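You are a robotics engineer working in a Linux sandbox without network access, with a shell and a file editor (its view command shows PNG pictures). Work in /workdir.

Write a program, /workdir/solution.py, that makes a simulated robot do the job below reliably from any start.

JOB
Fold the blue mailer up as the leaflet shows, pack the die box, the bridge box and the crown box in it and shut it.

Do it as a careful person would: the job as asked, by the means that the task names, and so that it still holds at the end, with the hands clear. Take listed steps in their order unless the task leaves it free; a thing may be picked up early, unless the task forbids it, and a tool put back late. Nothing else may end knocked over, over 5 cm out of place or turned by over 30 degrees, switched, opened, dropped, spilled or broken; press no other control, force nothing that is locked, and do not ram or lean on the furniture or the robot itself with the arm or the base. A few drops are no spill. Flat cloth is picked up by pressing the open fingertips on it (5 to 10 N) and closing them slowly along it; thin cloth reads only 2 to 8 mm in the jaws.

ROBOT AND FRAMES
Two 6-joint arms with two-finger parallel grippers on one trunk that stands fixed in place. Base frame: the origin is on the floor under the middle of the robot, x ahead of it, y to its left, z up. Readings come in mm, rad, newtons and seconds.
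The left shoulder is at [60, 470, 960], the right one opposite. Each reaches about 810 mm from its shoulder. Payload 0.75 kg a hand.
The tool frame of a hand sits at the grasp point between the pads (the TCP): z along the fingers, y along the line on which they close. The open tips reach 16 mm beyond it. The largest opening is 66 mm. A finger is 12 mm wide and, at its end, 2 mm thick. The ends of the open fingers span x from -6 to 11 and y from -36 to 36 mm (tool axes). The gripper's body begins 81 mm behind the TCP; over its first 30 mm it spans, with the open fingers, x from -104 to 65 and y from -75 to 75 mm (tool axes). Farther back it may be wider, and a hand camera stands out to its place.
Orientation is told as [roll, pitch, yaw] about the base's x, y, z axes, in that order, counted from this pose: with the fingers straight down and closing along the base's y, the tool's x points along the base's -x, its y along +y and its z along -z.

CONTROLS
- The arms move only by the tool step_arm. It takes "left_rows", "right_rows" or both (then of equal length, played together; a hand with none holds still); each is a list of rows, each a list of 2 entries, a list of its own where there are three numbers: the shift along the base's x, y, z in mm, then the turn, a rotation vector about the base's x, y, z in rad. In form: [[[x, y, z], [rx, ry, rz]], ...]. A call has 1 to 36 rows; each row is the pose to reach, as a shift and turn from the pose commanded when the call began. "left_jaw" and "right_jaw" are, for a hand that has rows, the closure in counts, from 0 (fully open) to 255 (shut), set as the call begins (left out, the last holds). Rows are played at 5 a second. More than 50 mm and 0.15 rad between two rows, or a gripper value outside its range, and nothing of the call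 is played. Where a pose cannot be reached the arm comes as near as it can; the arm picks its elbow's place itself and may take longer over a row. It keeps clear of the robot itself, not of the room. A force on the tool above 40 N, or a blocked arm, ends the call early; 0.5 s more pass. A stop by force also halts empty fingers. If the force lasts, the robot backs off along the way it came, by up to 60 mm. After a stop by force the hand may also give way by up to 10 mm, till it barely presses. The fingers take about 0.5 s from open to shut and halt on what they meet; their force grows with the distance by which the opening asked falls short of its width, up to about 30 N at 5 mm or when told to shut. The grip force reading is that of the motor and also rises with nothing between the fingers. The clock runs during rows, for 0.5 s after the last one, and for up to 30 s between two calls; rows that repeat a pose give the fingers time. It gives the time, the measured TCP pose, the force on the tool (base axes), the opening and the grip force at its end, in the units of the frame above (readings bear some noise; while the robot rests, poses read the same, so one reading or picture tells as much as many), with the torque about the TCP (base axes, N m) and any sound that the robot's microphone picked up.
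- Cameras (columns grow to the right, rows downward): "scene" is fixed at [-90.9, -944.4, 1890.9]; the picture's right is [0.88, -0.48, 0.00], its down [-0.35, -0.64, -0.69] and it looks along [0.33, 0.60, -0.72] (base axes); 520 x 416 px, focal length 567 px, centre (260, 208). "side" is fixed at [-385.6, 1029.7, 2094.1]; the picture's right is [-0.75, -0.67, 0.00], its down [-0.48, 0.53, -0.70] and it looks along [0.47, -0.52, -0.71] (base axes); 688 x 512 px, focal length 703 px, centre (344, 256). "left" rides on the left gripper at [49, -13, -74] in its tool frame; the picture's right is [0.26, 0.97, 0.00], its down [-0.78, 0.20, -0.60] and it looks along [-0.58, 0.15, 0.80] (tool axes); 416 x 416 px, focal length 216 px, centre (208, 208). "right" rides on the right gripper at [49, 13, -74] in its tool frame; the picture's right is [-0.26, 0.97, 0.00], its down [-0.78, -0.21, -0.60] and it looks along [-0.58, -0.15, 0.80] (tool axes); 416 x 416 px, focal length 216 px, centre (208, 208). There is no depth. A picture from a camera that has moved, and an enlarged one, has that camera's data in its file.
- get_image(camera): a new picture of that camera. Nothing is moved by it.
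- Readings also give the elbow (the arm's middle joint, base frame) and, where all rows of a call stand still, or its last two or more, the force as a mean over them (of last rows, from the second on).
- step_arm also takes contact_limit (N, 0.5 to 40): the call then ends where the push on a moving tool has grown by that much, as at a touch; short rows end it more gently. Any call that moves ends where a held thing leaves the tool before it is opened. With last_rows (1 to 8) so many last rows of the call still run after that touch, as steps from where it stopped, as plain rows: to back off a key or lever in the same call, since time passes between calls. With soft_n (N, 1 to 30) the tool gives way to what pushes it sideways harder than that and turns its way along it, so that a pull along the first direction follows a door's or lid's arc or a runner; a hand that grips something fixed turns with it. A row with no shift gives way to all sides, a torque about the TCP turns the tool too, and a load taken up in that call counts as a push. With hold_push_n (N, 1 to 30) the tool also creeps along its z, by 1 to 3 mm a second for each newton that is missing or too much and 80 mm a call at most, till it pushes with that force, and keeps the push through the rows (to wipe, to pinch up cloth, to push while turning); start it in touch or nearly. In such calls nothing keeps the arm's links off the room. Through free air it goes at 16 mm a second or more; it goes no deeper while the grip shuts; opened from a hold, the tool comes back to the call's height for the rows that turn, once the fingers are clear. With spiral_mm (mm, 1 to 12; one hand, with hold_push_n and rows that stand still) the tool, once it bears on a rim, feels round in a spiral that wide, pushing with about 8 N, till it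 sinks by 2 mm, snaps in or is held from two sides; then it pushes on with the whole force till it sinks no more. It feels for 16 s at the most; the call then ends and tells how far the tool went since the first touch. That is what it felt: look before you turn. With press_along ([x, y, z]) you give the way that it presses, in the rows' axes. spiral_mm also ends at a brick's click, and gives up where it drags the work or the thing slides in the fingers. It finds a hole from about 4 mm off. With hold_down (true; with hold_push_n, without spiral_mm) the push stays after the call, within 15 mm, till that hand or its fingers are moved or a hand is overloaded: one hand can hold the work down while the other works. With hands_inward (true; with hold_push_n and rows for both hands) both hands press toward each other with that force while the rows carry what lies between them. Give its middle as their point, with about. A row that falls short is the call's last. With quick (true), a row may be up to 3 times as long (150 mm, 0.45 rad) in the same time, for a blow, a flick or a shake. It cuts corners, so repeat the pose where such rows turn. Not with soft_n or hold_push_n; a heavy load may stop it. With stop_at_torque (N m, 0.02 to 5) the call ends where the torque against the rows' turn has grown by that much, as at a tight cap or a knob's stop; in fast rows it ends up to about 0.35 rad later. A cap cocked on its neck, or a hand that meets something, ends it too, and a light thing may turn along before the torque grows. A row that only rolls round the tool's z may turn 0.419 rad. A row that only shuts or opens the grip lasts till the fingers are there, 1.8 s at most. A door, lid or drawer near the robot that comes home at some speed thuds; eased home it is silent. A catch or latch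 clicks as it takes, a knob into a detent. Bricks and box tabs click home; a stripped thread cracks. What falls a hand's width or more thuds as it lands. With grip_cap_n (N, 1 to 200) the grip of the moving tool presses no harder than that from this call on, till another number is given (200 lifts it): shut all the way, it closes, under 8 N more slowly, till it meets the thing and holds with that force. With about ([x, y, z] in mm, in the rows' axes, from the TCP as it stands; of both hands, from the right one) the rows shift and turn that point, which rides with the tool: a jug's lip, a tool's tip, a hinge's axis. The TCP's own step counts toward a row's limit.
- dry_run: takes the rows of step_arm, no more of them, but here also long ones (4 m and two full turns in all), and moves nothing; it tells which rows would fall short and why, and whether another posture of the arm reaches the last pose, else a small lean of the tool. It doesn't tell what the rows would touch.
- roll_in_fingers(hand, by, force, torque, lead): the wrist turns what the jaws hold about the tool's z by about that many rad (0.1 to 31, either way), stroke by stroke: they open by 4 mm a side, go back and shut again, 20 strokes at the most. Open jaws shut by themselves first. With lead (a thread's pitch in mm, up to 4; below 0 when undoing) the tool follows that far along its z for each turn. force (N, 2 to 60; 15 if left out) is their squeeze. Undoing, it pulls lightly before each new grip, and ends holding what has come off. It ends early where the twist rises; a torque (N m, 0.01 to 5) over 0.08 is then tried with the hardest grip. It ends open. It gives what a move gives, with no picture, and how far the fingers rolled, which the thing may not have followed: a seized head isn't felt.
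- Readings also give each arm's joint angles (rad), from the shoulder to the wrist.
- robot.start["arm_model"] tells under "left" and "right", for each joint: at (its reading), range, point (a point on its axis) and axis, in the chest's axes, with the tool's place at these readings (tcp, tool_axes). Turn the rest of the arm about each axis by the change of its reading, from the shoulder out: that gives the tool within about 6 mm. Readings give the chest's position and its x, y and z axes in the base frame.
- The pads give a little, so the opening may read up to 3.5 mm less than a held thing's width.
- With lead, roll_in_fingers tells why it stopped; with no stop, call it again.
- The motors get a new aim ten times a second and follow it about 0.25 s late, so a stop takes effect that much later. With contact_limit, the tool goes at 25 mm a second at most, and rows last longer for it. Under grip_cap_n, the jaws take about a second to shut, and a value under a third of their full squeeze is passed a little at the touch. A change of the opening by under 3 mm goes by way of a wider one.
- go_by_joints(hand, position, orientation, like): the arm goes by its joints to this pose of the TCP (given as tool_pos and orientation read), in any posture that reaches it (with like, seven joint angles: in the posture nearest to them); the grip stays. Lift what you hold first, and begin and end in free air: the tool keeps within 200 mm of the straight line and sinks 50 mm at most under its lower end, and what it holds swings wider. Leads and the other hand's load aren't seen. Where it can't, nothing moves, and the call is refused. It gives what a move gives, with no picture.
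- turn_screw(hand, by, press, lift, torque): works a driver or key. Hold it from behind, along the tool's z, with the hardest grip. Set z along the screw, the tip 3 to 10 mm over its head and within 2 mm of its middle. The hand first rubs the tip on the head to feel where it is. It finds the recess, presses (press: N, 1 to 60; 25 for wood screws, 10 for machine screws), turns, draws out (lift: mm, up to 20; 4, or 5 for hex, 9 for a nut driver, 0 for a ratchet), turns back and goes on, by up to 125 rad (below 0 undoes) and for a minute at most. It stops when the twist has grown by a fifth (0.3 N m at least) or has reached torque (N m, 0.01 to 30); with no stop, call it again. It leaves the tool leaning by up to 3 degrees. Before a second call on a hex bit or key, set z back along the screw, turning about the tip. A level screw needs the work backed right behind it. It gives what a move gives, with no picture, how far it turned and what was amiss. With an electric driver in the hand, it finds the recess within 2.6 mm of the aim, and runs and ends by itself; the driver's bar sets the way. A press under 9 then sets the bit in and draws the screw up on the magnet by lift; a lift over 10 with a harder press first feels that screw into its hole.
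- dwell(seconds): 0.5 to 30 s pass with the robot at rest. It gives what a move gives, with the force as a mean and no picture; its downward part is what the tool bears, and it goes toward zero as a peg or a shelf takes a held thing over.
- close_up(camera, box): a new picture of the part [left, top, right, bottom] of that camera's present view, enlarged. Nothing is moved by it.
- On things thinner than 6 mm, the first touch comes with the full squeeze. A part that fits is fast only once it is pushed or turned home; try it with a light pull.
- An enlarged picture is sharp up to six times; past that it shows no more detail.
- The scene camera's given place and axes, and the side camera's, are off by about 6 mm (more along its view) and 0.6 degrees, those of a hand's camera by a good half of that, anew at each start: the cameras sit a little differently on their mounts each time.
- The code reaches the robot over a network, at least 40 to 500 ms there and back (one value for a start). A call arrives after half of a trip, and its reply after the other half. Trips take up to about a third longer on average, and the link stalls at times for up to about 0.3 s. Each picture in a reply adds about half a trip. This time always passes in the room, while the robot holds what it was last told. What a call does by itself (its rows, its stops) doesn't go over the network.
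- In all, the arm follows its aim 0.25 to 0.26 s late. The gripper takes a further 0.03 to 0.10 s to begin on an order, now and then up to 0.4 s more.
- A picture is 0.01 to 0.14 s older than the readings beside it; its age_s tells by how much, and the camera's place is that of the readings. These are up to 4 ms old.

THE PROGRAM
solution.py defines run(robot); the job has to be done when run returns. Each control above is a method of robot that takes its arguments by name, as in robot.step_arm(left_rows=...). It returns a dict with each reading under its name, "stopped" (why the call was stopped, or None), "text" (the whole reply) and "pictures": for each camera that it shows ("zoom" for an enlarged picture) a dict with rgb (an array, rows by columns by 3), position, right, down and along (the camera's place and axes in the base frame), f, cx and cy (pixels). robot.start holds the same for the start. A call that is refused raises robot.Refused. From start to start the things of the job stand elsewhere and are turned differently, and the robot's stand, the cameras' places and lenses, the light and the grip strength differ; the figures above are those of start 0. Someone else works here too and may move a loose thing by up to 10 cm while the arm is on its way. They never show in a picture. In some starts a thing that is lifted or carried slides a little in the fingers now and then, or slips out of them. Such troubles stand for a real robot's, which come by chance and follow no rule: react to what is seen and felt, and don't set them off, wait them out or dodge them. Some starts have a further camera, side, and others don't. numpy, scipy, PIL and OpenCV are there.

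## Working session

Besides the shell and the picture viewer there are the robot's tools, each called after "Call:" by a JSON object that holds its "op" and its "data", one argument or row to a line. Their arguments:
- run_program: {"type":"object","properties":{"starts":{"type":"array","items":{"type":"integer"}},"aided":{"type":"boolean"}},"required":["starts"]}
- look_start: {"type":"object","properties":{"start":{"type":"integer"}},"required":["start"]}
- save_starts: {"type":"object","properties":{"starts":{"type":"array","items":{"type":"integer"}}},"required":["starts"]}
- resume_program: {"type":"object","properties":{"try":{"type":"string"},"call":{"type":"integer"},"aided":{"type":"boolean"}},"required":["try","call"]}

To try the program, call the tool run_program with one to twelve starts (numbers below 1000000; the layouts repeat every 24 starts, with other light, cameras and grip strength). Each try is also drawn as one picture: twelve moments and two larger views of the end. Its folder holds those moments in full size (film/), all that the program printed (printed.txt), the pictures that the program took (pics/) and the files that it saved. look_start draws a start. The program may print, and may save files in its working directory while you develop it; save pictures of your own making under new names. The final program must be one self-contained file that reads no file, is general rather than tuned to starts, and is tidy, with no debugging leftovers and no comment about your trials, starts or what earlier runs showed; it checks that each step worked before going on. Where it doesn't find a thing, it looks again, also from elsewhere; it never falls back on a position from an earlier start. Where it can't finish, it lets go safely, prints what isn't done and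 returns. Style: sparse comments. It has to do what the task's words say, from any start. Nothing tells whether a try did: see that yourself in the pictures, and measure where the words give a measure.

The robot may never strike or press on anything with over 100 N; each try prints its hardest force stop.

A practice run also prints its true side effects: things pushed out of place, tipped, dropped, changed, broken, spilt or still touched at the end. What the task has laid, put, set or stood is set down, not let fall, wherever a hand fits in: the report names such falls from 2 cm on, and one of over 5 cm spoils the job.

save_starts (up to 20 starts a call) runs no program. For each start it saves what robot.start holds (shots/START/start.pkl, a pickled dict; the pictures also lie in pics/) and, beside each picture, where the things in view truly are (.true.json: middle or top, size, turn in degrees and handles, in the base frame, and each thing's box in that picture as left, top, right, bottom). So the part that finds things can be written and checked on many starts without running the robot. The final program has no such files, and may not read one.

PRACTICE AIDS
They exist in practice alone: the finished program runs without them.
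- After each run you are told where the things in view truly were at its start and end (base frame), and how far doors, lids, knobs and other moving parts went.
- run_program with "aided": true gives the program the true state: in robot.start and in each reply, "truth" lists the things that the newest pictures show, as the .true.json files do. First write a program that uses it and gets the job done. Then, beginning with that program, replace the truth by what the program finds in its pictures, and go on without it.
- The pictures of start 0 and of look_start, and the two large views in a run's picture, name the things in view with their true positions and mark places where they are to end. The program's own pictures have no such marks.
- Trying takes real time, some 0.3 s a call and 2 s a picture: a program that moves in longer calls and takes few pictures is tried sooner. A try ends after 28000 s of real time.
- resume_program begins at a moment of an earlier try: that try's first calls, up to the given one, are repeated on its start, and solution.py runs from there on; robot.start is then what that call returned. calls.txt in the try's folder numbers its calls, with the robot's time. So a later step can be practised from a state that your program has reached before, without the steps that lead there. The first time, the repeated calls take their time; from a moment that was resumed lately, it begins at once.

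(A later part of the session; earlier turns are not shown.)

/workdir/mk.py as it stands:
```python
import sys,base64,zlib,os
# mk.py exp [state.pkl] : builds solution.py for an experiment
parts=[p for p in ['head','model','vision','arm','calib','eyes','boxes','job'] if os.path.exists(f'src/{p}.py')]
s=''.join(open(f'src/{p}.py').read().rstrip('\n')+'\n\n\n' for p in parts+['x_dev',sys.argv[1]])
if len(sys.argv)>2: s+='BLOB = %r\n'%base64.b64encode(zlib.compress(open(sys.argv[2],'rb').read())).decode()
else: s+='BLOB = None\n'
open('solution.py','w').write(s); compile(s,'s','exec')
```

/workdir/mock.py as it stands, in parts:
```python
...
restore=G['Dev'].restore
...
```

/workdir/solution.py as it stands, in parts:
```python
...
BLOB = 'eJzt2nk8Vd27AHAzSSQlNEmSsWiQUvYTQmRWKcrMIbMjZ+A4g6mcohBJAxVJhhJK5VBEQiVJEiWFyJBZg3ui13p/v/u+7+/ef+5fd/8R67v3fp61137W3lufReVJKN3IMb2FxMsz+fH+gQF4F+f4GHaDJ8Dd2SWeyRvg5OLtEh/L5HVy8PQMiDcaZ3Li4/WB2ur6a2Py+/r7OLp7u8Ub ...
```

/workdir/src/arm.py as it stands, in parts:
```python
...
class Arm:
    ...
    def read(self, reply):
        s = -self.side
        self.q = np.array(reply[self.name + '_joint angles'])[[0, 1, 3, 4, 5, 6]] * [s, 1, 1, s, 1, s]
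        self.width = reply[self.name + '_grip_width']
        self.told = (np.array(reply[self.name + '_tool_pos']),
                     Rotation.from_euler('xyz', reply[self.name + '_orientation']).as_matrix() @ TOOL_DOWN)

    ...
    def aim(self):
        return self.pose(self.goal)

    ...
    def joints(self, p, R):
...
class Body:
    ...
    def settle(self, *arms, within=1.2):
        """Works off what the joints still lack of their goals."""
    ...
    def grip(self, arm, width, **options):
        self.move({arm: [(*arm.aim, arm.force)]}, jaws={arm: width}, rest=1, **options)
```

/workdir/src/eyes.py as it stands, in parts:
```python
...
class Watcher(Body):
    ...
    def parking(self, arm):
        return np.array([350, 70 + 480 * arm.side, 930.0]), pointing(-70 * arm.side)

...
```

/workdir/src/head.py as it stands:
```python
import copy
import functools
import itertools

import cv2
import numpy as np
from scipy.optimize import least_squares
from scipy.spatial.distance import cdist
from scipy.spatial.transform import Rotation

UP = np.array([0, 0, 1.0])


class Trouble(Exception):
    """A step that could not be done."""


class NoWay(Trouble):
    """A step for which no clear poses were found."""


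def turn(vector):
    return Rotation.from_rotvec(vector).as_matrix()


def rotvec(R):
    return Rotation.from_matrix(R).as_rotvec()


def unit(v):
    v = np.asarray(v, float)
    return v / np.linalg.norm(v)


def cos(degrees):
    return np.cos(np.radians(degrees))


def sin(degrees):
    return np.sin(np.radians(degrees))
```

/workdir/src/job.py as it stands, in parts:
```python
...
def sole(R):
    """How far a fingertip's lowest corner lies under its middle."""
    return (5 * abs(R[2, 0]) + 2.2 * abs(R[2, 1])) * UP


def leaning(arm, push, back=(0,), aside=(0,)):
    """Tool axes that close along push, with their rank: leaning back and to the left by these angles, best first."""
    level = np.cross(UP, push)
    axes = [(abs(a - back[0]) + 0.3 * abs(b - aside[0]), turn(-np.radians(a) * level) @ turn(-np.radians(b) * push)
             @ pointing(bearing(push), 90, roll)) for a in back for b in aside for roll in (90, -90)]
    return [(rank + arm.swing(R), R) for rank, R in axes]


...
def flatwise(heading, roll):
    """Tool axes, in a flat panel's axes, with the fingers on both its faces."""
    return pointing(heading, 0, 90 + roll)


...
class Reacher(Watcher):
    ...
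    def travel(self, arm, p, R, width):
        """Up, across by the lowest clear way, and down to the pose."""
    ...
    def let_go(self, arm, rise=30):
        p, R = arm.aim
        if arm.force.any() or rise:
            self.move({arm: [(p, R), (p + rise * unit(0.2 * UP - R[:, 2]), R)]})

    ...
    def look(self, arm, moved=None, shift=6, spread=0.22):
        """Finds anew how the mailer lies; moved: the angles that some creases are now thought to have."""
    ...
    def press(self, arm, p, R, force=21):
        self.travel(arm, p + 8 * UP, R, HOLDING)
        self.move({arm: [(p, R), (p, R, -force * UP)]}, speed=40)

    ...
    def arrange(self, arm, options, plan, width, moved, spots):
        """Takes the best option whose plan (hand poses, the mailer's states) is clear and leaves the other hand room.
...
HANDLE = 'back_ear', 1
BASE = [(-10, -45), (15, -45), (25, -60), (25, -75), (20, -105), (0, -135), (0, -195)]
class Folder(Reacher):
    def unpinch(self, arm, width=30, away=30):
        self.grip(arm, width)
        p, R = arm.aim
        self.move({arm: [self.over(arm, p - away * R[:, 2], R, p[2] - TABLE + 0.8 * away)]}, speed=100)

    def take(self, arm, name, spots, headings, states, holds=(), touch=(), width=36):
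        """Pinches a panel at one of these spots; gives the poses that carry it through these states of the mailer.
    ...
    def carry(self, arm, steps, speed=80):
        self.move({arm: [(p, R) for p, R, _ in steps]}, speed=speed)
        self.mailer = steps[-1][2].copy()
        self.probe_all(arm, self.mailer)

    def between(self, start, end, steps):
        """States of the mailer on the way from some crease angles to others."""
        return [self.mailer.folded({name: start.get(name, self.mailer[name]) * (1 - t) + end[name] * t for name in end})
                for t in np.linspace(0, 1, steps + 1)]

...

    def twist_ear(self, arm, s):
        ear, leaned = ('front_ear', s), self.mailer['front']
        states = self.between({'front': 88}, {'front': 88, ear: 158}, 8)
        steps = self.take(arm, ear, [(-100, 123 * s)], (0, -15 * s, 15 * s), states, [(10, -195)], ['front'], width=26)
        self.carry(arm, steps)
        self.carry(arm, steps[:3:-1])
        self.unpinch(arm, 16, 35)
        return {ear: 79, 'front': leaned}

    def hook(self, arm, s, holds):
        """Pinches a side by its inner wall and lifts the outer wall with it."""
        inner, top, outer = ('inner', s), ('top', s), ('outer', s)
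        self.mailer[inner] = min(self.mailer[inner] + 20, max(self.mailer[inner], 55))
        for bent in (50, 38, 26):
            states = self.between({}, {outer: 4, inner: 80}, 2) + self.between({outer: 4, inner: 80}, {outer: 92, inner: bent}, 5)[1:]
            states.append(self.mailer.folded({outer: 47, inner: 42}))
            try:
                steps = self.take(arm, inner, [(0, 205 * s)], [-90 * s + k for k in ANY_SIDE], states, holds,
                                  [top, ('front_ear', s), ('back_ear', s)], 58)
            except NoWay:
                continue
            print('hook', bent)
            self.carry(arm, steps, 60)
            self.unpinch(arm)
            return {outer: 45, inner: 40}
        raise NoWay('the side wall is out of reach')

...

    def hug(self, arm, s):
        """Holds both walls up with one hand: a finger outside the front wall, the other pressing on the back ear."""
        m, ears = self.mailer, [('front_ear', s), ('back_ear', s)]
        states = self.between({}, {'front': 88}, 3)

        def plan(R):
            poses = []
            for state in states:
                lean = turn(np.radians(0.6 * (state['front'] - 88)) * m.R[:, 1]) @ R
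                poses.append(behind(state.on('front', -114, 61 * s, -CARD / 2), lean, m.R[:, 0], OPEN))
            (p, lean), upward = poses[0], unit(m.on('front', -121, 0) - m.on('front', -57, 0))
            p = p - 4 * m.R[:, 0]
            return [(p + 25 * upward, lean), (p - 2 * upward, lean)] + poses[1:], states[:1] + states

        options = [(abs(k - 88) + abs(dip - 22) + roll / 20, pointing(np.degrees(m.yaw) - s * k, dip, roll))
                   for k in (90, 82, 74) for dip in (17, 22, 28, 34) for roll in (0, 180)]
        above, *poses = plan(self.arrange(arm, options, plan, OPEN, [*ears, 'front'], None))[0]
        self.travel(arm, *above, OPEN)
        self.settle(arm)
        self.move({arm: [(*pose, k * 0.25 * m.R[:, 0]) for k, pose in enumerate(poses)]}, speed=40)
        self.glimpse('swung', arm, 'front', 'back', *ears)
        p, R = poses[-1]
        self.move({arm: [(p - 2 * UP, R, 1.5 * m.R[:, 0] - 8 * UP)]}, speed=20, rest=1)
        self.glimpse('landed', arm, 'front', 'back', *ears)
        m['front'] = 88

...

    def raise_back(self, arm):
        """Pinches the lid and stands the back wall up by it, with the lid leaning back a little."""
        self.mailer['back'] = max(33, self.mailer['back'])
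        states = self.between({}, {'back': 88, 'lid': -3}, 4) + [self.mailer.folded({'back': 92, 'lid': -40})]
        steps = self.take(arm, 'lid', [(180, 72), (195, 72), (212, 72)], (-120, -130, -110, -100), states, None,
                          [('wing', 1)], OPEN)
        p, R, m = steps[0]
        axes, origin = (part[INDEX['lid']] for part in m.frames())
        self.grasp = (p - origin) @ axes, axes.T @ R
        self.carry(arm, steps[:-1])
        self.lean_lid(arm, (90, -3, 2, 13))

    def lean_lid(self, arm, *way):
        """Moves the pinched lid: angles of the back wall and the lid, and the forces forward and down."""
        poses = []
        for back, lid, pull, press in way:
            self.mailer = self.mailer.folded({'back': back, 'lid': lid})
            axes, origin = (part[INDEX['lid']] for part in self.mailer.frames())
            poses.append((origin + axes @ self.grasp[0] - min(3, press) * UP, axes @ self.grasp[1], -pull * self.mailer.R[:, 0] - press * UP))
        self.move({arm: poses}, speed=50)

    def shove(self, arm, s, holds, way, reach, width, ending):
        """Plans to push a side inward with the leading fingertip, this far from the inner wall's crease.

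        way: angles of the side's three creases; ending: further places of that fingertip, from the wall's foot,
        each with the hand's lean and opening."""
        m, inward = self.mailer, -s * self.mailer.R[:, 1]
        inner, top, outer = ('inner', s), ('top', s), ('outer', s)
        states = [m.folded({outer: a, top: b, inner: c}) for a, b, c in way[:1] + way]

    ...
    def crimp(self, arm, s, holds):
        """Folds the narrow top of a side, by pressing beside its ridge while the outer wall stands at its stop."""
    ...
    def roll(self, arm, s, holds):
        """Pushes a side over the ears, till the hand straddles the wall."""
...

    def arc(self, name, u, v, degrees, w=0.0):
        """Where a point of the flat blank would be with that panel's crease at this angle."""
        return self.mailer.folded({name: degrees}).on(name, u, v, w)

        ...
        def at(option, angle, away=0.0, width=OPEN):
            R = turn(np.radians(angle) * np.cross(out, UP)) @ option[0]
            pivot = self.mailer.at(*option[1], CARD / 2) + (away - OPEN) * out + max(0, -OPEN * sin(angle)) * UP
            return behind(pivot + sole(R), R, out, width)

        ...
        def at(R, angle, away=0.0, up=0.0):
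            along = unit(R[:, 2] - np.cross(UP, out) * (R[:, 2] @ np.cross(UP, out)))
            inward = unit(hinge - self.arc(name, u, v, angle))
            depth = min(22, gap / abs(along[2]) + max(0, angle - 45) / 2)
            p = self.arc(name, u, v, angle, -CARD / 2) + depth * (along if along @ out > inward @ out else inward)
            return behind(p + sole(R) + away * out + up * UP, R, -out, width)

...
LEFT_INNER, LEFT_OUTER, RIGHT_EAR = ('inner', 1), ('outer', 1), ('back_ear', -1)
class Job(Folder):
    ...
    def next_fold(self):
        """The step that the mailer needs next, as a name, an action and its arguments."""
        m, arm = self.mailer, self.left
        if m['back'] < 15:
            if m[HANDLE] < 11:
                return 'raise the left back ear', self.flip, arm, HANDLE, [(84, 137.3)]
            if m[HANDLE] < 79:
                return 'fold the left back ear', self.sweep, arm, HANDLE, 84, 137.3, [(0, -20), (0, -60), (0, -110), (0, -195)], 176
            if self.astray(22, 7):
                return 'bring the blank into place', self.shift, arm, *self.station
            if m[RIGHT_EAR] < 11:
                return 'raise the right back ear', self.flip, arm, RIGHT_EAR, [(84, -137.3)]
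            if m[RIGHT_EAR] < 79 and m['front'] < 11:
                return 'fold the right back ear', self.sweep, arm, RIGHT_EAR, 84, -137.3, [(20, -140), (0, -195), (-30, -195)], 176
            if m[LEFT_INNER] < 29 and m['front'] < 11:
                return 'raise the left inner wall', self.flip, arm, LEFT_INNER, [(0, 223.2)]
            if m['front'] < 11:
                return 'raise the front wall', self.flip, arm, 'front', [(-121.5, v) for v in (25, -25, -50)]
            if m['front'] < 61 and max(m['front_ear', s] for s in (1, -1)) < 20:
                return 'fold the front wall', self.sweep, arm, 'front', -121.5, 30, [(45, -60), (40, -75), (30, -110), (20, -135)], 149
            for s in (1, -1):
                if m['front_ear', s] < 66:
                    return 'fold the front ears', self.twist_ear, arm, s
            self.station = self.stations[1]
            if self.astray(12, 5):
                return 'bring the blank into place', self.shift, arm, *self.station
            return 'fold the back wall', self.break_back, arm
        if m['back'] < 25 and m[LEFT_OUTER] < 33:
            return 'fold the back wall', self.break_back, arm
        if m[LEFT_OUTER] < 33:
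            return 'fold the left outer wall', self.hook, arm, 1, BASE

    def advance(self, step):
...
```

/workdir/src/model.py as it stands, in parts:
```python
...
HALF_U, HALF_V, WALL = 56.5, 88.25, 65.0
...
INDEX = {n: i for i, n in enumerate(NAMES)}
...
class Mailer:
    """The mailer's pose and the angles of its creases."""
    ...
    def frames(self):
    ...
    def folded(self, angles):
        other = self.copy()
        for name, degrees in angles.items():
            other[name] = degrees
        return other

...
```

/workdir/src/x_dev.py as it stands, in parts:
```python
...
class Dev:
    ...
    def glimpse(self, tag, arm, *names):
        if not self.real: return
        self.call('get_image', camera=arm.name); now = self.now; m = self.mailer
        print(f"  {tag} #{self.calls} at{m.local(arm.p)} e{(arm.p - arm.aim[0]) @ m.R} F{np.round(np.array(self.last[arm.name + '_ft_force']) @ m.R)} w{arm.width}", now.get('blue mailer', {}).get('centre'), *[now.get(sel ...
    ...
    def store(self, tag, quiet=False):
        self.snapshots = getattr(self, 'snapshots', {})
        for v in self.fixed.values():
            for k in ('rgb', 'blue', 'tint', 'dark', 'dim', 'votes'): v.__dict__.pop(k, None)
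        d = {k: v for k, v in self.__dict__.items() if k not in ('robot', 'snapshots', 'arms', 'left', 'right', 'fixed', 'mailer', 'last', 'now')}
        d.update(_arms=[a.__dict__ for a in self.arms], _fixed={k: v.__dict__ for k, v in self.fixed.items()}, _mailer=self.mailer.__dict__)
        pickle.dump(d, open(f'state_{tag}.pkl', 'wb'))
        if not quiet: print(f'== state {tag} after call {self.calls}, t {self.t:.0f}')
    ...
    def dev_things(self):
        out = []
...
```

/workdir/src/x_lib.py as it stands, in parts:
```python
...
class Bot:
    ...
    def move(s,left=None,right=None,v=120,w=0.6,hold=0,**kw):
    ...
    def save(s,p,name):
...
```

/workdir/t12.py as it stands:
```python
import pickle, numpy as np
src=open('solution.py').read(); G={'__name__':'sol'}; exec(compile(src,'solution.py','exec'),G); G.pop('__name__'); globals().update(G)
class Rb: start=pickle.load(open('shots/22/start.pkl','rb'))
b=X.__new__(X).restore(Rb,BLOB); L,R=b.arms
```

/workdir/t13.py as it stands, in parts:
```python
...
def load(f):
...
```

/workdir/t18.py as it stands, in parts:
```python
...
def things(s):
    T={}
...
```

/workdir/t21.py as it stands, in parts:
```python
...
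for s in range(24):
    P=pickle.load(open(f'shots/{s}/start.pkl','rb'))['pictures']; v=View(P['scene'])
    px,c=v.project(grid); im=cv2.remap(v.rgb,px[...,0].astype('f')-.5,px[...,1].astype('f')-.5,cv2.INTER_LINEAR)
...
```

Call:
{"op": "resume_program", "data": {
  "try": "096_start22",
  "call": 248,
  "aided": true
}}

```text
start 22: the program ran to its end; ended at 581 s after 32 calls; force stops 0; side effects: case mailer front is still touched; case mailer left side is still touched; case mailer left inner is still touched; case mailer right back ear is still touched; picture: runs/097_start22/film.png
truly, at the start (base frame, mm): blue mailer middle [374.0, 163.0, 741.0], turned -80.0 degrees; die box middle [587.0, -188.0, 755.0], turned -87.0 degrees; blue mailer inside top [378.0, 164.0, 743.0], turned -80.0 degrees; bridge box middle [502.0, -183.0, 754.0], turned -94.0 degrees; crown box middle [422.0, -178.0, 754.0], turned -100.0 degrees; blue mailer front wall middle [286.0, 148.0, 741.0], turned to 0.0 degrees (shut 90.0, open 0.0); blue mailer right front ear middle [306.0, 40.0, 741.0], turned to -0.0 degrees (shut 90.0, open 0.0); blue mailer right outer wall middle [395.0, 44.0, 741.0], turned to -0.0 degrees (shut 90.0, open 0.0); blue mailer right wall top middle [401.0, 9.0, 741.0], turned to 0.0 degrees (shut 90.0, open 0.0); blue mailer back wall middle [461.0, 179.0, 741.0], turned to 0.0 degrees (shut 90.0, open 0.0); blue mailer left front ear middle [268.0, 256.0, 741.0], turned to -0.0 degrees (shut 90.0, open 0.0); blue mailer right back ear middle [479.0, 70.0, 741.0], turned to 0.0 degrees (shut 90.0, open 0.0); blue mailer left outer wall middle [353.0, 282.0, 741.0], turned to -0.0 degrees (shut 90.0, open 0.0); blue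 mailer right inner wall middle [407.0, -26.0, 741.0], turned to 0.0 degrees (shut 90.0, open 0.0); blue mailer left wall top middle [346.0, 318.0, 741.0], turned to 0.0 degrees (shut 90.0, open 0.0); blue mailer left back ear middle [441.0, 287.0, 741.0], turned to 0.0 degrees (shut 90.0, open 0.0)
truly, at the end (base frame, mm): blue mailer middle [374.0, 159.0, 748.0], turned -73.0 degrees; die box middle [587.0, -188.0, 755.0], turned -87.0 degrees; blue mailer inside top [378.0, 160.0, 749.0], turned -73.0 degrees; bridge box middle [502.0, -183.0, 754.0], turned -94.0 degrees; crown box middle [422.0, -178.0, 754.0], turned -100.0 degrees; blue mailer left outer wall middle [349.0, 241.0, 786.0], turned to 89.4 degrees (shut 90.0, open 0.0); blue mailer left inner wall middle [354.0, 226.0, 792.0], turned to 114.8 degrees (shut 90.0, open 0.0); blue mailer right front ear middle [367.0, 60.0, 775.0], turned to 79.0 degrees (shut 90.0, open 0.0); blue mailer left front ear middle [316.0, 227.0, 788.0], turned to 89.4 degrees (shut 90.0, open 0.0); blue mailer left back ear middle [380.0, 247.0, 784.0], turned to 89.5 degrees (shut 90.0, open 0.0); blue mailer left wall top middle [351.0, 237.0, 821.0], turned to 47.1 degrees (shut 90.0, open 0.0); blue mailer right outer wall middle [410.0, 43.0, 741.0], turned to 4.0 degrees (shut 90.0, open 0.0); blue mailer right back ear middle [433.0, 76.0, 772.0], turned to 68.2 degrees (shut 90.0, open 0.0); blue mailer right wall top middle [420.0, 9.0, 741.0], turned to -0.0 degrees (shut 90.0, open 0.0); blue mailer front wall middle [317.0, 139.0, 779.0], turned to 82.6 degrees (shut 90.0, open 0.0); blue mailer back wall middle [428.0, 173.0, 780.0], turned to 91.2 degrees (shut 90.0, open 0.0)
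truly, parts that move: blue mailer front wall turns from 90 (shut) to 0 (open) degrees: 0 at the start, 0 to 88.9 on the way, 82.6 at the end; blue mailer right front ear turns from 90 (shut) to 0 (open) degrees: -0 at the start, -0 to 79.4 on the way, 79 at the end; blue mailer right outer wall turns from 90 (shut) to 0 (open) degrees: -0 at the start, -0 to 4.4 on the way, 4 at the end; blue mailer right wall top turns from 90 (shut) to 0 (open) degrees: 0 at the start, -0.4 to 0 on the way, -0 at the end; blue mailer back wall turns from 90 (shut) to 0 (open) degrees: 0 at the start, 0 to 92.4 on the way, 91.2 at the end; blue mailer left front ear turns from 90 (shut) to 0 (open) degrees: -0 at the start, -0 to 90.2 on the way, 89.4 at the end; blue mailer right back ear turns from 90 (shut) to 0 (open) degrees: 0 at the start, 0 to 92.2 on the way, 68.2 at the end; blue mailer left outer wall turns from 90 (shut) to 0 (open) degrees: -0 at the start, -0 to 90.5 on the way, 89.4 at the end
38.30173022987518 -3.06924967207059 43.910130268106435
  rolled #249 at[-5.9 89.5 22.4] e[ 0.1  4.7 -2.2] F[ 1. -6.  4.] w18.7 [372.0, 157.0, 741.0] 90.5 36.0 130.5 88.8 91.4
  full #251 at[-6.1 93.9 20.5] e[-0.1  9.1 -4.1] F[ 1. -4.  3.] w8.5 [372.0, 157.0, 741.0] 90.5 56.9 122.5 88.9 91.4
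  down #254 at[-8.3 97.   3.8] e[-2.3 12.3 -8.8] F[ 3. -6. 11.] w8.9 [371.0, 160.0, 741.0] 90.4 60.1 119.5 88.9 91.3
  open #257 at[ -7.3 102.3   1.8] e[ 1.   5.3 -2.1] F[-2. -4.  8.] w28.4 [371.0, 160.0, 741.0] 90.3 57.0 119.1 88.8 None
  full #260 at[-4.  93.5 21.4] e[ 2.   8.7 -3.2] F[ 2. -0. -0.] w8.7 [375.0, 158.0, 747.0] 90.4 57.5 122.0 87.4 91.4
  down #263 at[-11.8  94.5   1.6] e[ -5.8   9.7 -11. ] F[ 4. -5. 15.] w8.8 [371.0, 158.0, 741.0] 90.4 60.6 119.0 87.4 91.3
  open #266 at[-10.1  99.7   1.2] e[ 1.7  5.3 -0.4] F[-2. -0. 11.] w27.5 [373.0, 156.0, 741.0] 90.3 58.5 119.2 86.5 None
  full #269 at[-1.3 90.6 22.7] e[ 4.7  5.9 -1.9] F[ 5. -4. -1.] w8.9 [378.0, 156.0, 748.0] 90.4 57.7 121.8 84.7 91.3
  down #272 at[-11.9  93.5   2. ] e[ -5.9   8.8 -10.6] F[ 3. -5. 18.] w8.9 [372.0, 157.0, 741.0] 90.4 60.6 119.0 84.8 91.3
  open #275 at[-10.4  96.5   1.5] e[ 1.5  3.  -0.5] F[-1. -0.  9.] w26.8 [373.0, 156.0, 741.0] 90.2 57.1 118.7 84.0 91.3
   open [374.0, 159.0, 748.0] -73.0 4 bw=91 fw=83 lbe=90 lfe=89 liw=115 low=89 lwt=47 rbe=68 rfe=79 row=4
```

```bash
cd /workdir
ls runs/073_start22/*.pkl | xargs -n1 basename | tr '\n' ' '; grep -v "shut\|flip" runs/073_start22/printed.txt | head -36 | cut -c1-140
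```

```text
state_105.pkl state_115.pkl state_132.pkl state_150.pkl state_163.pkl state_179.pkl state_196.pkl state_207.pkl state_218.pkl state_234.pkl state_49.pkl state_63.pkl state_76.pkl state_91.pkl state_bar.pkl state_free.pkl state_pressed.pkl state_rolled.pkl v01.pkl v02.pkl v03.pkl v04.pkl v05.pkl v06.pkl v07.pkl v08.pkl v09.pkl v10.pkl v11.pkl v12.pkl v13.pkl v14.pkl v15_open.pkl fold the left back ear
     left z[-0.0, -0.26, -0.97]>[-0.0, -0.26, -0.97] x[-1. -0.  0.] other at[  0.  -20.    4.4] z[0.38, 0.43, -0.82] gap 36
  saw z1 #49 t109 [378.6 150.2] 12.4 e[ 0.6 -1.8  0.5] -0.6 0.73 lbe=86
bring the blank into place
  saw z2 #63 t136 [407.5 153. ] 7.6 e[ 0.5 -2.   0.5] -0.4 0.73
raise the left inner wall
  saw z3 #76 t167 [411.8 152.2] 9.1 e[ 0.8 -1.8 -0.5] 0.1 0.74 li=19(23)
raise the left inner wall
  saw z4 #91 t199 [410.9 154. ] 8.9 e[ 0.9 -2.  -0.5] -0.1 0.74 li=36(38)
raise the front wall
  saw z5 #105 t228 [411.2 153.6] 7.6 e[ 0.2 -1.4 -0.5] -0.4 0.75 fr=18(22) lbe=82(86)
fold the front wall
     left z[0.16, 0.34, -0.93]>[0.16, 0.34, -0.93] x[-0.1  0.9  0.3] other at[  20.  -135.     8.8] z[0.07, 0.7, -0.71] gap 37
  saw z6 #115 t250 [414.9 154. ] 6.4 e[ 0.9 -1.  -0.5] -0.6 0.76 fr=69
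fold the front ears
     left z[0.03, -0.0, -1.0]>[0.03, 0.0, -1.0] x[ 0. -1.  0.] other at[  10.  -195.     3.6] z[0.32, 0.28, -0.91] gap 71
  saw z7 #132 t295 [414.  154.8] 6.3 e[ 0.  -1.2 -0.5] -0.7 0.80 lfe=79
fold the front ears
     left z[0.04, -0.26, -0.97]>[0.13, 0.24, -0.96] x[-0.   1.  -0.3] other at[  10.  -195.     9.4] z[0.36, 0.68, -0.64] gap 38
  saw z8 #150 t342 [414.5 156.1] 6.7 e[ 1.5 -0.9 -0.5] -0.3 0.83 rfe=79
bring the blank into place
  saw z9 #163 t362 [374.5 142.7] 12.1 e[ 0.5 -0.3 -0.5] 0.1 0.81
fold the back wall
       Counter({'the platform': 4, 'the joints': 3, "body ('front_ear', 1)": 3})
       Counter({'the joints': 9, "finger ('front_ear', 1)": 1})
break 84 80
  saw z10 #179 t405 [375.4 144.4] 12.2 e[ 0.4 -0.6  0.5] -0.8 0.76 ba=31 lbe=84(80)
fold the left outer wall
       Counter({'the joints': 18})
     left z[-0.0, -0.59, -0.81]>[0.0, 0.45, -0.89] x[-1. -0.  0.] other at[  -0.  -195.     4.7] z[0.34, 0.54, -0.77] gap 42
hook 140 91.8
  saw z11 #196 t444 [376.5 144.8] 11.9 e[ 0.5 -1.2 -0.5] -0.1 0.71 fr=64 lfe=79(83) lo=44 li=68(64)
     left z[-0.42, -0.87, -0.27]>[0.1, -0.87, -0.49] x[-0.7  0.5 -0.5] other at[  -0.3 -195.1    4.7] z[0.34, 0.54, -0.77] gap 86
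  saw z12 #207 t467 [375.7 144.6] 12.1 e[ 0.7 -1.4 -0.5] 0.1 0.74 ba=78 li=8
     right z[0.37, 0.8, -0.47]>[0.37, 0.8, -0.47] x[-0.2 -0.4 -0.9] other at[ 75.1  71.8 121.9] z[-0.04, -0.87, -0.5] gap 105
  saw z13 #218 t494 [370.9 146.4] 11.1 e[ 0.9 -1.6  0.5] -0.9 0.72 ba=88(85) li=8(18) lo=40(43) rbe=91?
```

```bash
cd /workdir; cp src/job.py job_hug.py; python - <<'E'
s=open('src/job.py').read()
a=s.index("    def twist_ear(self"); e=s.index("    def hook(self")
s=s[:a]+'''    def twist_ear(self, arm, s, most, holds):
        """Pinches a front ear from above and turns it this far; it springs back about half of the way."""
        ear, leaned, rest = ('front_ear', s), self.mailer['front'], 0.565 * (most - 14 * np.sign(most))
        states = self.between({'front': 88}, {'front': 88, ear: most}, 8)
        steps = self.take(arm, ear, [(-100, 123 * s)], (0, -15 * s, 15 * s), states, holds, ['front'], width=26)
        self.carry(arm, steps)
        self.carry(arm, [step for step in steps[::-1] if abs(step[2][ear] - most) < abs(rest - most) + 8])
        self.unpinch(arm, 16, 35)
        return {ear: rest, 'front': max(leaned, 80 * (most < 0))}

'''+s[e:]
a=s.index("    def hug(self"); e=s.index("    def shove(self")
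s=s[:a]+'''    def raise_back(self, arm):
        """One hand raises the back wall by its ear; the other takes it over, stands it up and keeps it so."""
        other = self.other(arm)
        for most, ear in itertools.product((84, 78, 72, 66), (80, 72)):
            try:
                self.carry(arm, self.take(arm, HANDLE, [(99, 116)], (-105, -115, -125, -135, -145),
                                          self.between({HANDLE: ear}, {'back': most, HANDLE: ear}, 6)))
                break
            except NoWay:
                continue
        else:
            raise NoWay('the back ear is out of reach')
        print('break', most, ear)
        self.glimpse('raised', arm, 'back', 'front', HANDLE)
        steps = self.take(other, 'back', [(u, -72) for u in (88, 82, 94)], (112, 118, 124, 106, 130),
                          self.between({}, {'back': 87}, 2), None, [('back_ear', -1)])
        self.glimpse('taken', other, 'back', 'front', HANDLE)
        self.unpinch(arm)
        self.carry(other, steps)
        self.move({other: [(other.aim[0] - 2 * UP, other.aim[1], -8 * UP)]})
        return {'back': 87, HANDLE: 84}

'''+s[e:]
a=s.index("    def arc(self")
s=s[:a]+'''    def lock(self, arm, s):
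        """Squeezes the straddled wall shut and slides down it, which draws the tabs into their slots."""
        names = [(k, s) for k in ('outer', 'top', 'inner')] + ['front', 'back']
        p, R = arm.aim
        self.grip(arm, 0, grip_cap_n=200)
        self.glimpse('full', arm, *names)
        self.grip(arm, 0, grip_cap_n=5)
        self.move({arm: [(p - 2 * UP, R, -13 * UP), (p - 14 * UP, R, -13 * UP)]}, speed=20, rest=1)
        self.glimpse('slid', arm, *names)
        self.move({arm: [(arm.p, R)]})
        self.grip(arm, 36, grip_cap_n=200)
        self.move({arm: [(p, R), (p - 70 * R[:, 2], R)]}, speed=80)
        self.glimpse('left', arm, *names)
        return {('outer', s): 90, ('top', s): 79, ('inner', s): 101}

    def seat(self, arm, s, holds):
        """Presses on a side's ridge till its tabs click."""
        m = self.mailer

        def plan(R):
            p = m.at(-6, 85 * s, WALL + 3) + sole(R)
            return [(p + 10 * UP, R), (p - 2 * UP, R)], [m, m]

        options = leaning(arm, m.R[:, 0], (10, 16, 4, 22, 28), [s * k for k in (0, 8, -8, 16, -16)])
        above, on = plan(self.arrange(arm, options, plan, 0, [(k, s) for k in ('outer', 'top', 'inner', 'front_ear', 'back_ear')], holds))[0]
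        self.travel(arm, *above, 0)
        self.settle(arm)
        self.move({arm: [(*on, -4 * UP), (*on, -22 * UP)]}, speed=20, rest=1)
        self.glimpse('seat', arm, ('top', s), 'front', 'back')
        self.let_go(arm)
        return {('top', s): 86, ('inner', s): 94}

'''+s[a:]
s=s.replace("""            if m[RIGHT_EAR] < 11:
                return 'raise the right back ear', self.flip, arm, RIGHT_EAR, [(84, -137.3)]
            if m[RIGHT_EAR] < 79 and m['front'] < 11:
                return 'fold the right back ear', self.sweep, arm, RIGHT_EAR, 84, -137.3, [(20, -140), (0, -195), (-30, -195)], 176
""","")
s=s.replace("""            for s in (1, -1):
                if m['front_ear', s] < 66:
                    return 'fold the front ears', self.twist_ear, arm, s
""","""            if m['front_ear', 1] < 66:
                return 'fold the left front ear', self.twist_ear, arm, 1, 160, [(10, -195)]
            if m['front_ear', -1] > -45:
                return 'prop the front wall on its right ear', self.twist_ear, arm, -1, -135, [(10, -195)]
""")
s=s.replace("""            return 'fold the back wall', self.break_back, arm
        if m['back'] < 25 and m[LEFT_OUTER] < 33:
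            return 'fold the back wall', self.break_back, arm
        if m[LEFT_OUTER] < 33:
            return 'fold the left outer wall', self.hook, arm, 1, BASE
""","""            return 'fold the back wall', self.raise_back, arm
        if m[LEFT_OUTER] < 33:
            return 'fold the left outer wall', self.hook, arm, 1, None
        if m['top', 1] < 30:
            return 'fold the left wall top', self.crimp, arm, 1, None
""")
open('src/job.py','w').write(s)
E
cat > src/e42.py <<'E'
class X(Dev, Job): pass
def run(robot):
    b = X.__new__(X).restore(robot, BLOB); L, R = b.arms; o, t, i = [(k, 1) for k in ('outer', 'top', 'inner')]
    b.T = {}; b.dev_things(); b.probing = 1; b.station = 408, 150, .14; b.stations = [b.station, eval(__import__('os').environ.get('ST', '378,140,.21'))]
    for k in range(5):
        step = b.next_fold()
        if not step: break
        b.advance(step)
        if b.real and b.mailer['front_ear', -1] > -45: return
    if b.next_fold(): return
    b.roll(L, 1, None); b.store('rolled')
    b.look(L, b.lock(L, 1))
    if b.mailer[t] + b.mailer[i] > 165: b.look(L, b.seat(L, 1, None))
E
python mk.py e42 runs/073_start22/state_132.pkl; python mock.py | tail -40
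```

```text
prop the front wall on its right ear
     left z[0.03, -0.0, -1.0]>[0.03, 0.0, -1.0] x[ 0. -1.  0.] other at[  10. -195.    5.] z[0.33, 0.62, -0.71] gap 23
   MOCK call 141 hands 17 apart
  look t 35
bring the blank into place
  look t 50
fold the back wall
break 84 80
       Counter({'the joints': 30})Traceback (most recent call last):
  File "/workdir/mock.py", line 80, in <module>
    G['run'](robot)
    ~~~~~~~~^^^^^^^
  File "solution.py", line 1636, in run
    b.advance(step)
    ~~~~~~~~~^^^^^^
  File "solution.py", line 1481, in advance
    moved = action(*arguments)
  File "solution.py", line 1254, in raise_back
    steps = self.take(other, 'back', [(u, -72) for u in (88, 82, 94)], (112, 118, 124, 106, 130),
                      self.between({}, {'back': 87}, 2), None, [('back_ear', -1)])
  File "solution.py", line 1147, in take
    before, first, *poses = plan(self.arrange(arm, options, plan, 6, [name, *touch], holds))[0]
                                 ~~~~~~~~~~~~^^^^^^^^^^^^^^^^^^^^^^^^^^^^^^^^^^^^^^^^^^^^^^
  File "solution.py", line 1553, in arrange
    try: return super().arrange(*a)
                ~~~~~~~~~~~~~~~^^^^
  File "solution.py", line 1118, in arrange
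    raise NoWay(f'the hands cannot get at the {moved[0]}')
sol.NoWay: the hands cannot get at the back
```

```bash
cd /workdir; cat > t36.py <<'E'
exec(open('t12.py').read())
m=b.mailer=Mailer(378,140,.21).folded({'back':84,HANDLE:80,'front':83})
for h in (100,112,124,136):
  for r in (0,180):
    A=m.frames()[0][INDEX['back']]@flatwise(h,r); p=m.on('back',88,-72)
    print(h,r,A[:,2].round(2).tolist(),A[:,0].round(2).tolist(),R.joints(p,A).round(2).tolist(),R.joints(p-80*A[:,2],A).round(2).tolist())
E
python t36.py
```

```text
100 0 [-0.22, 0.96, -0.17] [-0.06, -0.19, -0.98] [0.67, 1.33, 0.79, 1.67, 1.11, -2.01] [0.53, 1.18, 1.08, 1.64, 1.23, -2.14]
100 180 [-0.22, 0.96, -0.17] [0.06, 0.19, 0.98] [0.67, 1.35, 0.79, 1.67, 1.11, 1.12] [0.53, 1.2, 1.07, 1.65, 1.23, 0.99]
112 0 [-0.23, 0.9, -0.37] [-0.02, -0.39, -0.92] [0.69, 1.26, 0.79, 1.41, 1.03, -1.81] [0.56, 1.07, 1.07, 1.41, 1.12, -1.94]
112 180 [-0.23, 0.9, -0.37] [0.02, 0.39, 0.92] [0.68, 1.27, 0.8, 1.42, 1.03, 1.32] [0.56, 1.08, 1.08, 1.41, 1.12, 1.19]
124 0 [-0.23, 0.8, -0.56] [0.03, -0.56, -0.82] [0.72, 1.24, 0.69, 1.1, 1.02, -1.54] [0.61, 1.02, 0.98, 1.12, 1.07, -1.66]
124 180 [-0.23, 0.8, -0.56] [-0.03, 0.56, 0.82] [0.71, 1.24, 0.71, 1.11, 1.01, 1.58] [0.6, 1.02, 1.0, 1.13, 1.07, 1.46]
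136 0 [-0.22, 0.66, -0.72] [0.08, -0.72, -0.69] [0.76, 1.31, 0.42, 0.78, 1.15, -1.22] [0.67, 1.04, 0.77, 0.82, 1.15, -1.35]
136 180 [-0.22, 0.66, -0.72] [-0.08, 0.72, 0.69] [0.75, 1.29, 0.49, 0.8, 1.12, 1.88] [0.66, 1.03, 0.8, 0.82, 1.14, 1.77]
```

```bash
cd /workdir; cat > feas2.py <<'E'
# feas2.py: chain feasibility with stubbed motion. chain(angles, [fn...], x,y,yaw) -> string of results
exec(open('t12.py').read())
import io, contextlib, collections
def _set(arm,p,R,f=None):
    arm.goal=arm.q=arm.joints(np.asarray(p,float),R); arm.force=np.zeros(3) if f is None else np.array(f,float)
def _move(self,paths,speed=0,jaws=None,**k):
    for a,path in paths.items(): _set(a,*path[-1])
    for a,w in (jaws or {}).items(): a.width=max(w,2)
X.move=_move; X.settle=lambda *a,**k:None; X.glimpse=X.chosen=X.probe_all=lambda *a:None
X.travel=lambda self,arm,p,R,w:_move(self,{arm:[(p,R)]},jaws={arm:w})
b.things=np.zeros((0,3))
def chain(angles, fns, x, y, yaw, verbose=False):
    for a in b.arms: _set(a,*b.parking(a)); a.width=66
    b.mailer=Mailer(x,y,np.radians(yaw)).folded(angles); out=''
    for fn in fns:
        buf=io.StringIO()
        try:
            with contextlib.redirect_stdout(buf): moved=fn()
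            b.mailer=b.mailer.folded(moved or {})
            said=[l for l in buf.getvalue().split('\n') if l and not l.startswith(' ')]
            out+=''.join(said[-1].split()[1:2]) if said else '#'
        except NoWay as e:
            if verbose: print(buf.getvalue(), e)
            return out+'.'
        out+=' '
    return out
LI,LO,LT=('inner',1),('outer',1),('top',1)
E
cat > t37.py <<'E'
exec(open('feas2.py').read())
import sys
A={HANDLE:86,LI:37,'front':83,('front_ear',1):80,('front_ear',-1):-68}
fns=[lambda:b.raise_back(L),lambda:b.hook(L,1,None),lambda:b.crimp(L,1,None),lambda:b.roll(L,1,None) or {LO:90,LT:80,LI:100},lambda:b.seat(L,1,None)]
for yaw in eval(sys.argv[1]):
  for y in (110,140,170):
    print(yaw,y,[f'{x}: '+chain(A,fns,x,y,yaw) for x in (365,385,405)],flush=True)
E
python -c "
import pickle; print([j['range'] for j in (lambda m: m['joints'] if 'joints' in m else m)(pickle.load(open('shots/22/start.pkl','rb'))['arm_model']['right'])])" 2>&1 | tail -1; (timeout 500 python t37.py "(-8,0)" > o1.txt &) ; timeout 500 python t37.py "(6,12)"; sleep 5; cat o1.txt
```

```text
TypeError: string indices must be integers, not 'str'
6 110 ['365: 72 .', '385: 78 .', '405: .']
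6 140 ['365: 72 .', '385: .', '405: .']
6 170 ['365: 84 .', '385: .', '405: .']
12 110 ['365: 84 .', '385: 84 .', '405: .']
12 140 ['365: 84 .', '385: .', '405: .']
12 170 ['365: .', '385: .', '405: .']
-8 110 ['365: .', '385: .', '405: .']
-8 140 ['365: .', '385: .', '405: .']
-8 170 ['365: .', '385: .', '405: .']
0 110 ['365: 72 .', '385: 72 .', '405: 72 .']
0 140 ['365: 72 .', '385: .', '405: .']
0 170 ['365: .', '385: .', '405: .']
```

```bash
cd /workdir; python -c "
import pickle; m=pickle.load(open('shots/22/start.pkl','rb'))['arm_model']['right']; print(type(m), list(m)[:9]); print([(k, v['range']) for k,v in m.items() if isinstance(v,dict) and 'range' in v] or [j['range'] for k in m for j in (m[k] if isinstance(m[k],list) else []) if isinstance(j,dict)])"; cat > t38.py <<'E'
exec(open('feas2.py').read())
A={HANDLE:86,LI:37,'front':83,('front_ear',1):80,('front_ear',-1):-68}
for back in (87,70,55):
  print(back, chain({**A,'back':back},[lambda:b.hook(L,1,None)],368,135,12,True))
print(chain({**A,'back':87,LO:45,LI:40},[lambda:b.crimp(L,1,None),lambda:b.roll(L,1,None) or {LO:90,LT:80,LI:100},lambda:b.seat(L,1,None)],368,135,12,True))
E
python t38.py
```

```text
<class 'dict'> ['at', 'range', 'point', 'axis', 'slides', 'tcp', 'tool_axes']
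[]
       Counter({'the joints': 16, 'body tuck': 1, 'the platform': 1})
       Counter({'the joints': 14, 'body tuck': 2, "body ('wing', 1)": 1, 'the platform': 1})
       Counter({'the joints': 12, "body ('wing', 1)": 3, 'body tuck': 2, 'the platform': 1})
 the side wall is out of reach
87 .
70 38 
55 50 
# # # 
```

```bash
cd /workdir; python -c "
import pickle; m=pickle.load(open('shots/22/start.pkl','rb'))['arm_model']['right']; print(m['range'])"
python - <<'E'
s=open('src/job.py').read()
s=s.replace("""        steps = self.take(other, 'back', [(u, -72) for u in (88, 82, 94)], (112, 118, 124, 106, 130),
                          self.between({}, {'back': 87}, 2), None, [('back_ear', -1)])
        self.glimpse('taken', other, 'back', 'front', HANDLE)
        self.unpinch(arm)
        self.carry(other, steps)
        self.move({other: [(other.aim[0] - 2 * UP, other.aim[1], -8 * UP)]})
        return {'back': 87, HANDLE: 84}
""","""        p, R, m = self.take(other, 'back', [(u, -74) for u in (92, 98, 104)], (112, 118, 124, 106),
                            [self.mailer.folded({'back': a}) for a in (most, 68, 87)], None, [('back_ear', -1), ('wing', -1)])[0]
        axes, origin = (part[INDEX['back']] for part in m.frames())
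        self.grasp = (p - origin) @ axes, axes.T @ R
        self.glimpse('taken', other, 'back', 'front', HANDLE)
        self.unpinch(arm)
        return {**self.lean_back(other, 68), HANDLE: 84}

    def lean_back(self, arm, degrees):
        \"\"\"Sets the angle of the pinched back wall, and presses the mailer down by it.\"\"\"
        poses = []
        for m in self.between({}, {'back': degrees}, 2)[1:]:
            axes, origin = (part[INDEX['back']] for part in m.frames())
            poses.append((origin + axes @ self.grasp[0] - UP, axes @ self.grasp[1], 6 * axes[:, 0] * -1))
        self.move({arm: poses}, speed=50)
        return {'back': degrees}
""".replace("6 * axes[:, 0] * -1","-6 * axes[:, 0]"))
s=s.replace("""        if m['top', 1] < 30:
""","""        if m['back'] < 80:
            return 'stand the back wall up', self.lean_back, self.right, 87
        if m['top', 1] < 30:
""")
open('src/job.py','w').write(s)
s=open('t37.py').read()
s=s.replace("lambda:b.crimp","lambda:b.lean_back(R,87),lambda:b.crimp").replace("(110,140,170)","(115,135,155)").replace("(365,385,405)","(355,370,385)")
open('t37.py','w').write(s)
E
python mk.py e42 runs/073_start22/state_132.pkl; (timeout 500 python t37.py "(4,8)" > o1.txt &) ; timeout 500 python t37.py "(12,17)"; sleep 8; cat o1.txt
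```

```text
[[-3.05433, 3.05433], [-1.81514, 1.22173], [0.0, 0.0], [0.03491, 3.10669], [-3.05433, 3.05433], [-1.8326, 2.19911], [-3.05433, 3.05433]]
12 115 ['355: .', '370: .', '385: .']
12 135 ['355: .', '370: .', '385: .']
12 155 ['355: .', '370: .', '385: .']
17 115 ['355: .', '370: .', '385: .']
17 135 ['355: .', '370: .', '385: .']
17 155 ['355: .', '370: .', '385: .']
4 115 ['355: 78 50 # # # # ', '370: 78 50 # # # # ', '385: 78 50 # # # # ']
4 135 ['355: 72 50 # # # # ', '370: 72 50 # # # # ', '385: .']
4 155 ['355: 84 50 # # .', '370: .', '385: .']
8 115 ['355: 84 50 # # # # ', '370: 84 50 # # # # ', '385: .']
8 135 ['355: 84 50 # # # # ', '370: .', '385: .']
8 155 ['355: .', '370: .', '385: .']
```

```bash
cd /workdir; cat t18.py | head -30; cat t19.py | head -30; python - <<'E'
import json,glob
names={}
for s in range(24):
  for f in glob.glob(f'shots/{s}/pics/*.true.json'):
    for t in json.load(open(f)) if isinstance(json.load(open(f)),list) else json.load(open(f))['things']:
        if 'mailer' not in t['name']: names.setdefault(t['name'],[]).append((s,t))
for n,v in names.items(): print(n,len({s for s,_ in v}),{k:x for k,x in v[0][1].items() if k!='box'})
E
```

```text
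import json,glob,numpy as np
exec(open('src/head.py').read()); exec(open('src/model.py').read())
from scipy.spatial.distance import cdist
def things(s):
    T={}
    for f in glob.glob(f'shots/{s}/pics/*.true.json'):
        d=json.load(open(f)); d=d if isinstance(d,list) else d.get('things',d)
        for t in d: T[t['name']]=t
    return T
if __name__=='__main__':
  T=things(0); print([ (k,{a:b for a,b in t.items() if a not in('name','box')}) for k,t in T.items() if 'mailer' not in k])
  for s in range(24):
    T=things(s); m=T.get('blue mailer',{})
    print(s,m.get('centre'),m.get('yaw',0)+90,*[(T[k]['centre'][:2],T[k]['yaw']) if k in T else None for k in('crown box','bridge box','die box')])
__name__='x'; exec(open('t18.py').read())
def board(s):
    T=things(s); c=np.array([T[k]['centre'][:2] for k in('crown box','bridge box','die box')]); a=unit(c[2]-c[0]); mid=(c[0]+c[2])/2+a*3
    return np.array([mid+i*a+j*np.array([-a[1],a[0]]) for i in np.linspace(-122,122,25) for j in np.linspace(-43,43,9)])
for s in range(24):
    B=board(s); out=[]
    for x,yaw in((345,-25),(380,-25),(345,-10),(380,-10),(345,10),(380,10),(345,25),(380,25)):
        for y in range(400,-50,-5):
            if cdist(Mailer(x,y,np.radians(yaw)).cloud()[:,:2],B).min()<10: break
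        out.append(y+5)
    print(s,*[f'{y:4d}' for y in out])
die box 24 {'name': 'die box', 'centre': [529.0, -16.0, 755.0], 'size': [50.0, 62.0, 20.0], 'yaw': -60.0, 'tilt': 0, 'foot_top_z': [745.0, 765.0]}
bridge box 24 {'name': 'bridge box', 'centre': [452.0, -51.0, 754.0], 'size': [56.0, 38.0, 18.0], 'yaw': -66.0, 'tilt': 0, 'foot_top_z': [745.0, 763.0]}
crown box 24 {'name': 'crown box', 'centre': [379.0, -84.0, 754.0], 'size': [40.0, 40.0, 18.0], 'yaw': -72.0, 'tilt': 0, 'foot_top_z': [745.0, 763.0]}
dispatch board 12 {'name': 'dispatch board', 'centre': [463.0, -171.0, 742.0], 'size': [85.0, 240.0, 5.0], 'yaw': -59.0, 'tilt': 0, 'foot_top_z': [740.0, 745.0]}
```

```bash
cd /workdir; cat > t39.py <<'E'
__name__='x'; exec(open('t18.py').read())
import pickle
from PIL import Image
tiles=[]
for s in range(24):
    st=pickle.load(open(f'shots/{s}/start.pkl','rb')); P=st['pictures']; T=things(s)
    X,Y=np.mgrid[800:150:-3.,620:-520:-3.]; pts=np.stack([X,Y,0*X+740],-1); acc=np.zeros(X.shape+(3,),np.uint8)
    for c in ('side','scene'):
        if c not in P: continue
        p=P[c]; d=pts-p['position']; z=d@p['along']; u=(p['f']*(d@p['right'])/z+p['cx']).astype('f4'); v=(p['f']*(d@p['down'])/z+p['cy']).astype('f4')
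        im=cv2.remap(np.asarray(p['rgb']),u,v,cv2.INTER_LINEAR); better=im.sum(2)>acc.sum(2)*(1 if c=='scene' else 0)+0
        acc[better]=im[better]
    for x in (250,300): cv2.line(acc,(0,(800-x)//3),(12,(800-x)//3),(255,255,0),1)
    cv2.drawMarker(acc,((620-135)//3,(800-370)//3),(255,0,0),0,8); cv2.putText(acc,str(s),(4,16),0,.6,(255,255,0),2)
    tiles.append(acc)
Image.fromarray(np.vstack([np.hstack(tiles[i:i+4]) for i in range(0,24,4)])).save('m.png')
E
python t39.py
```

```text
(no output)
```

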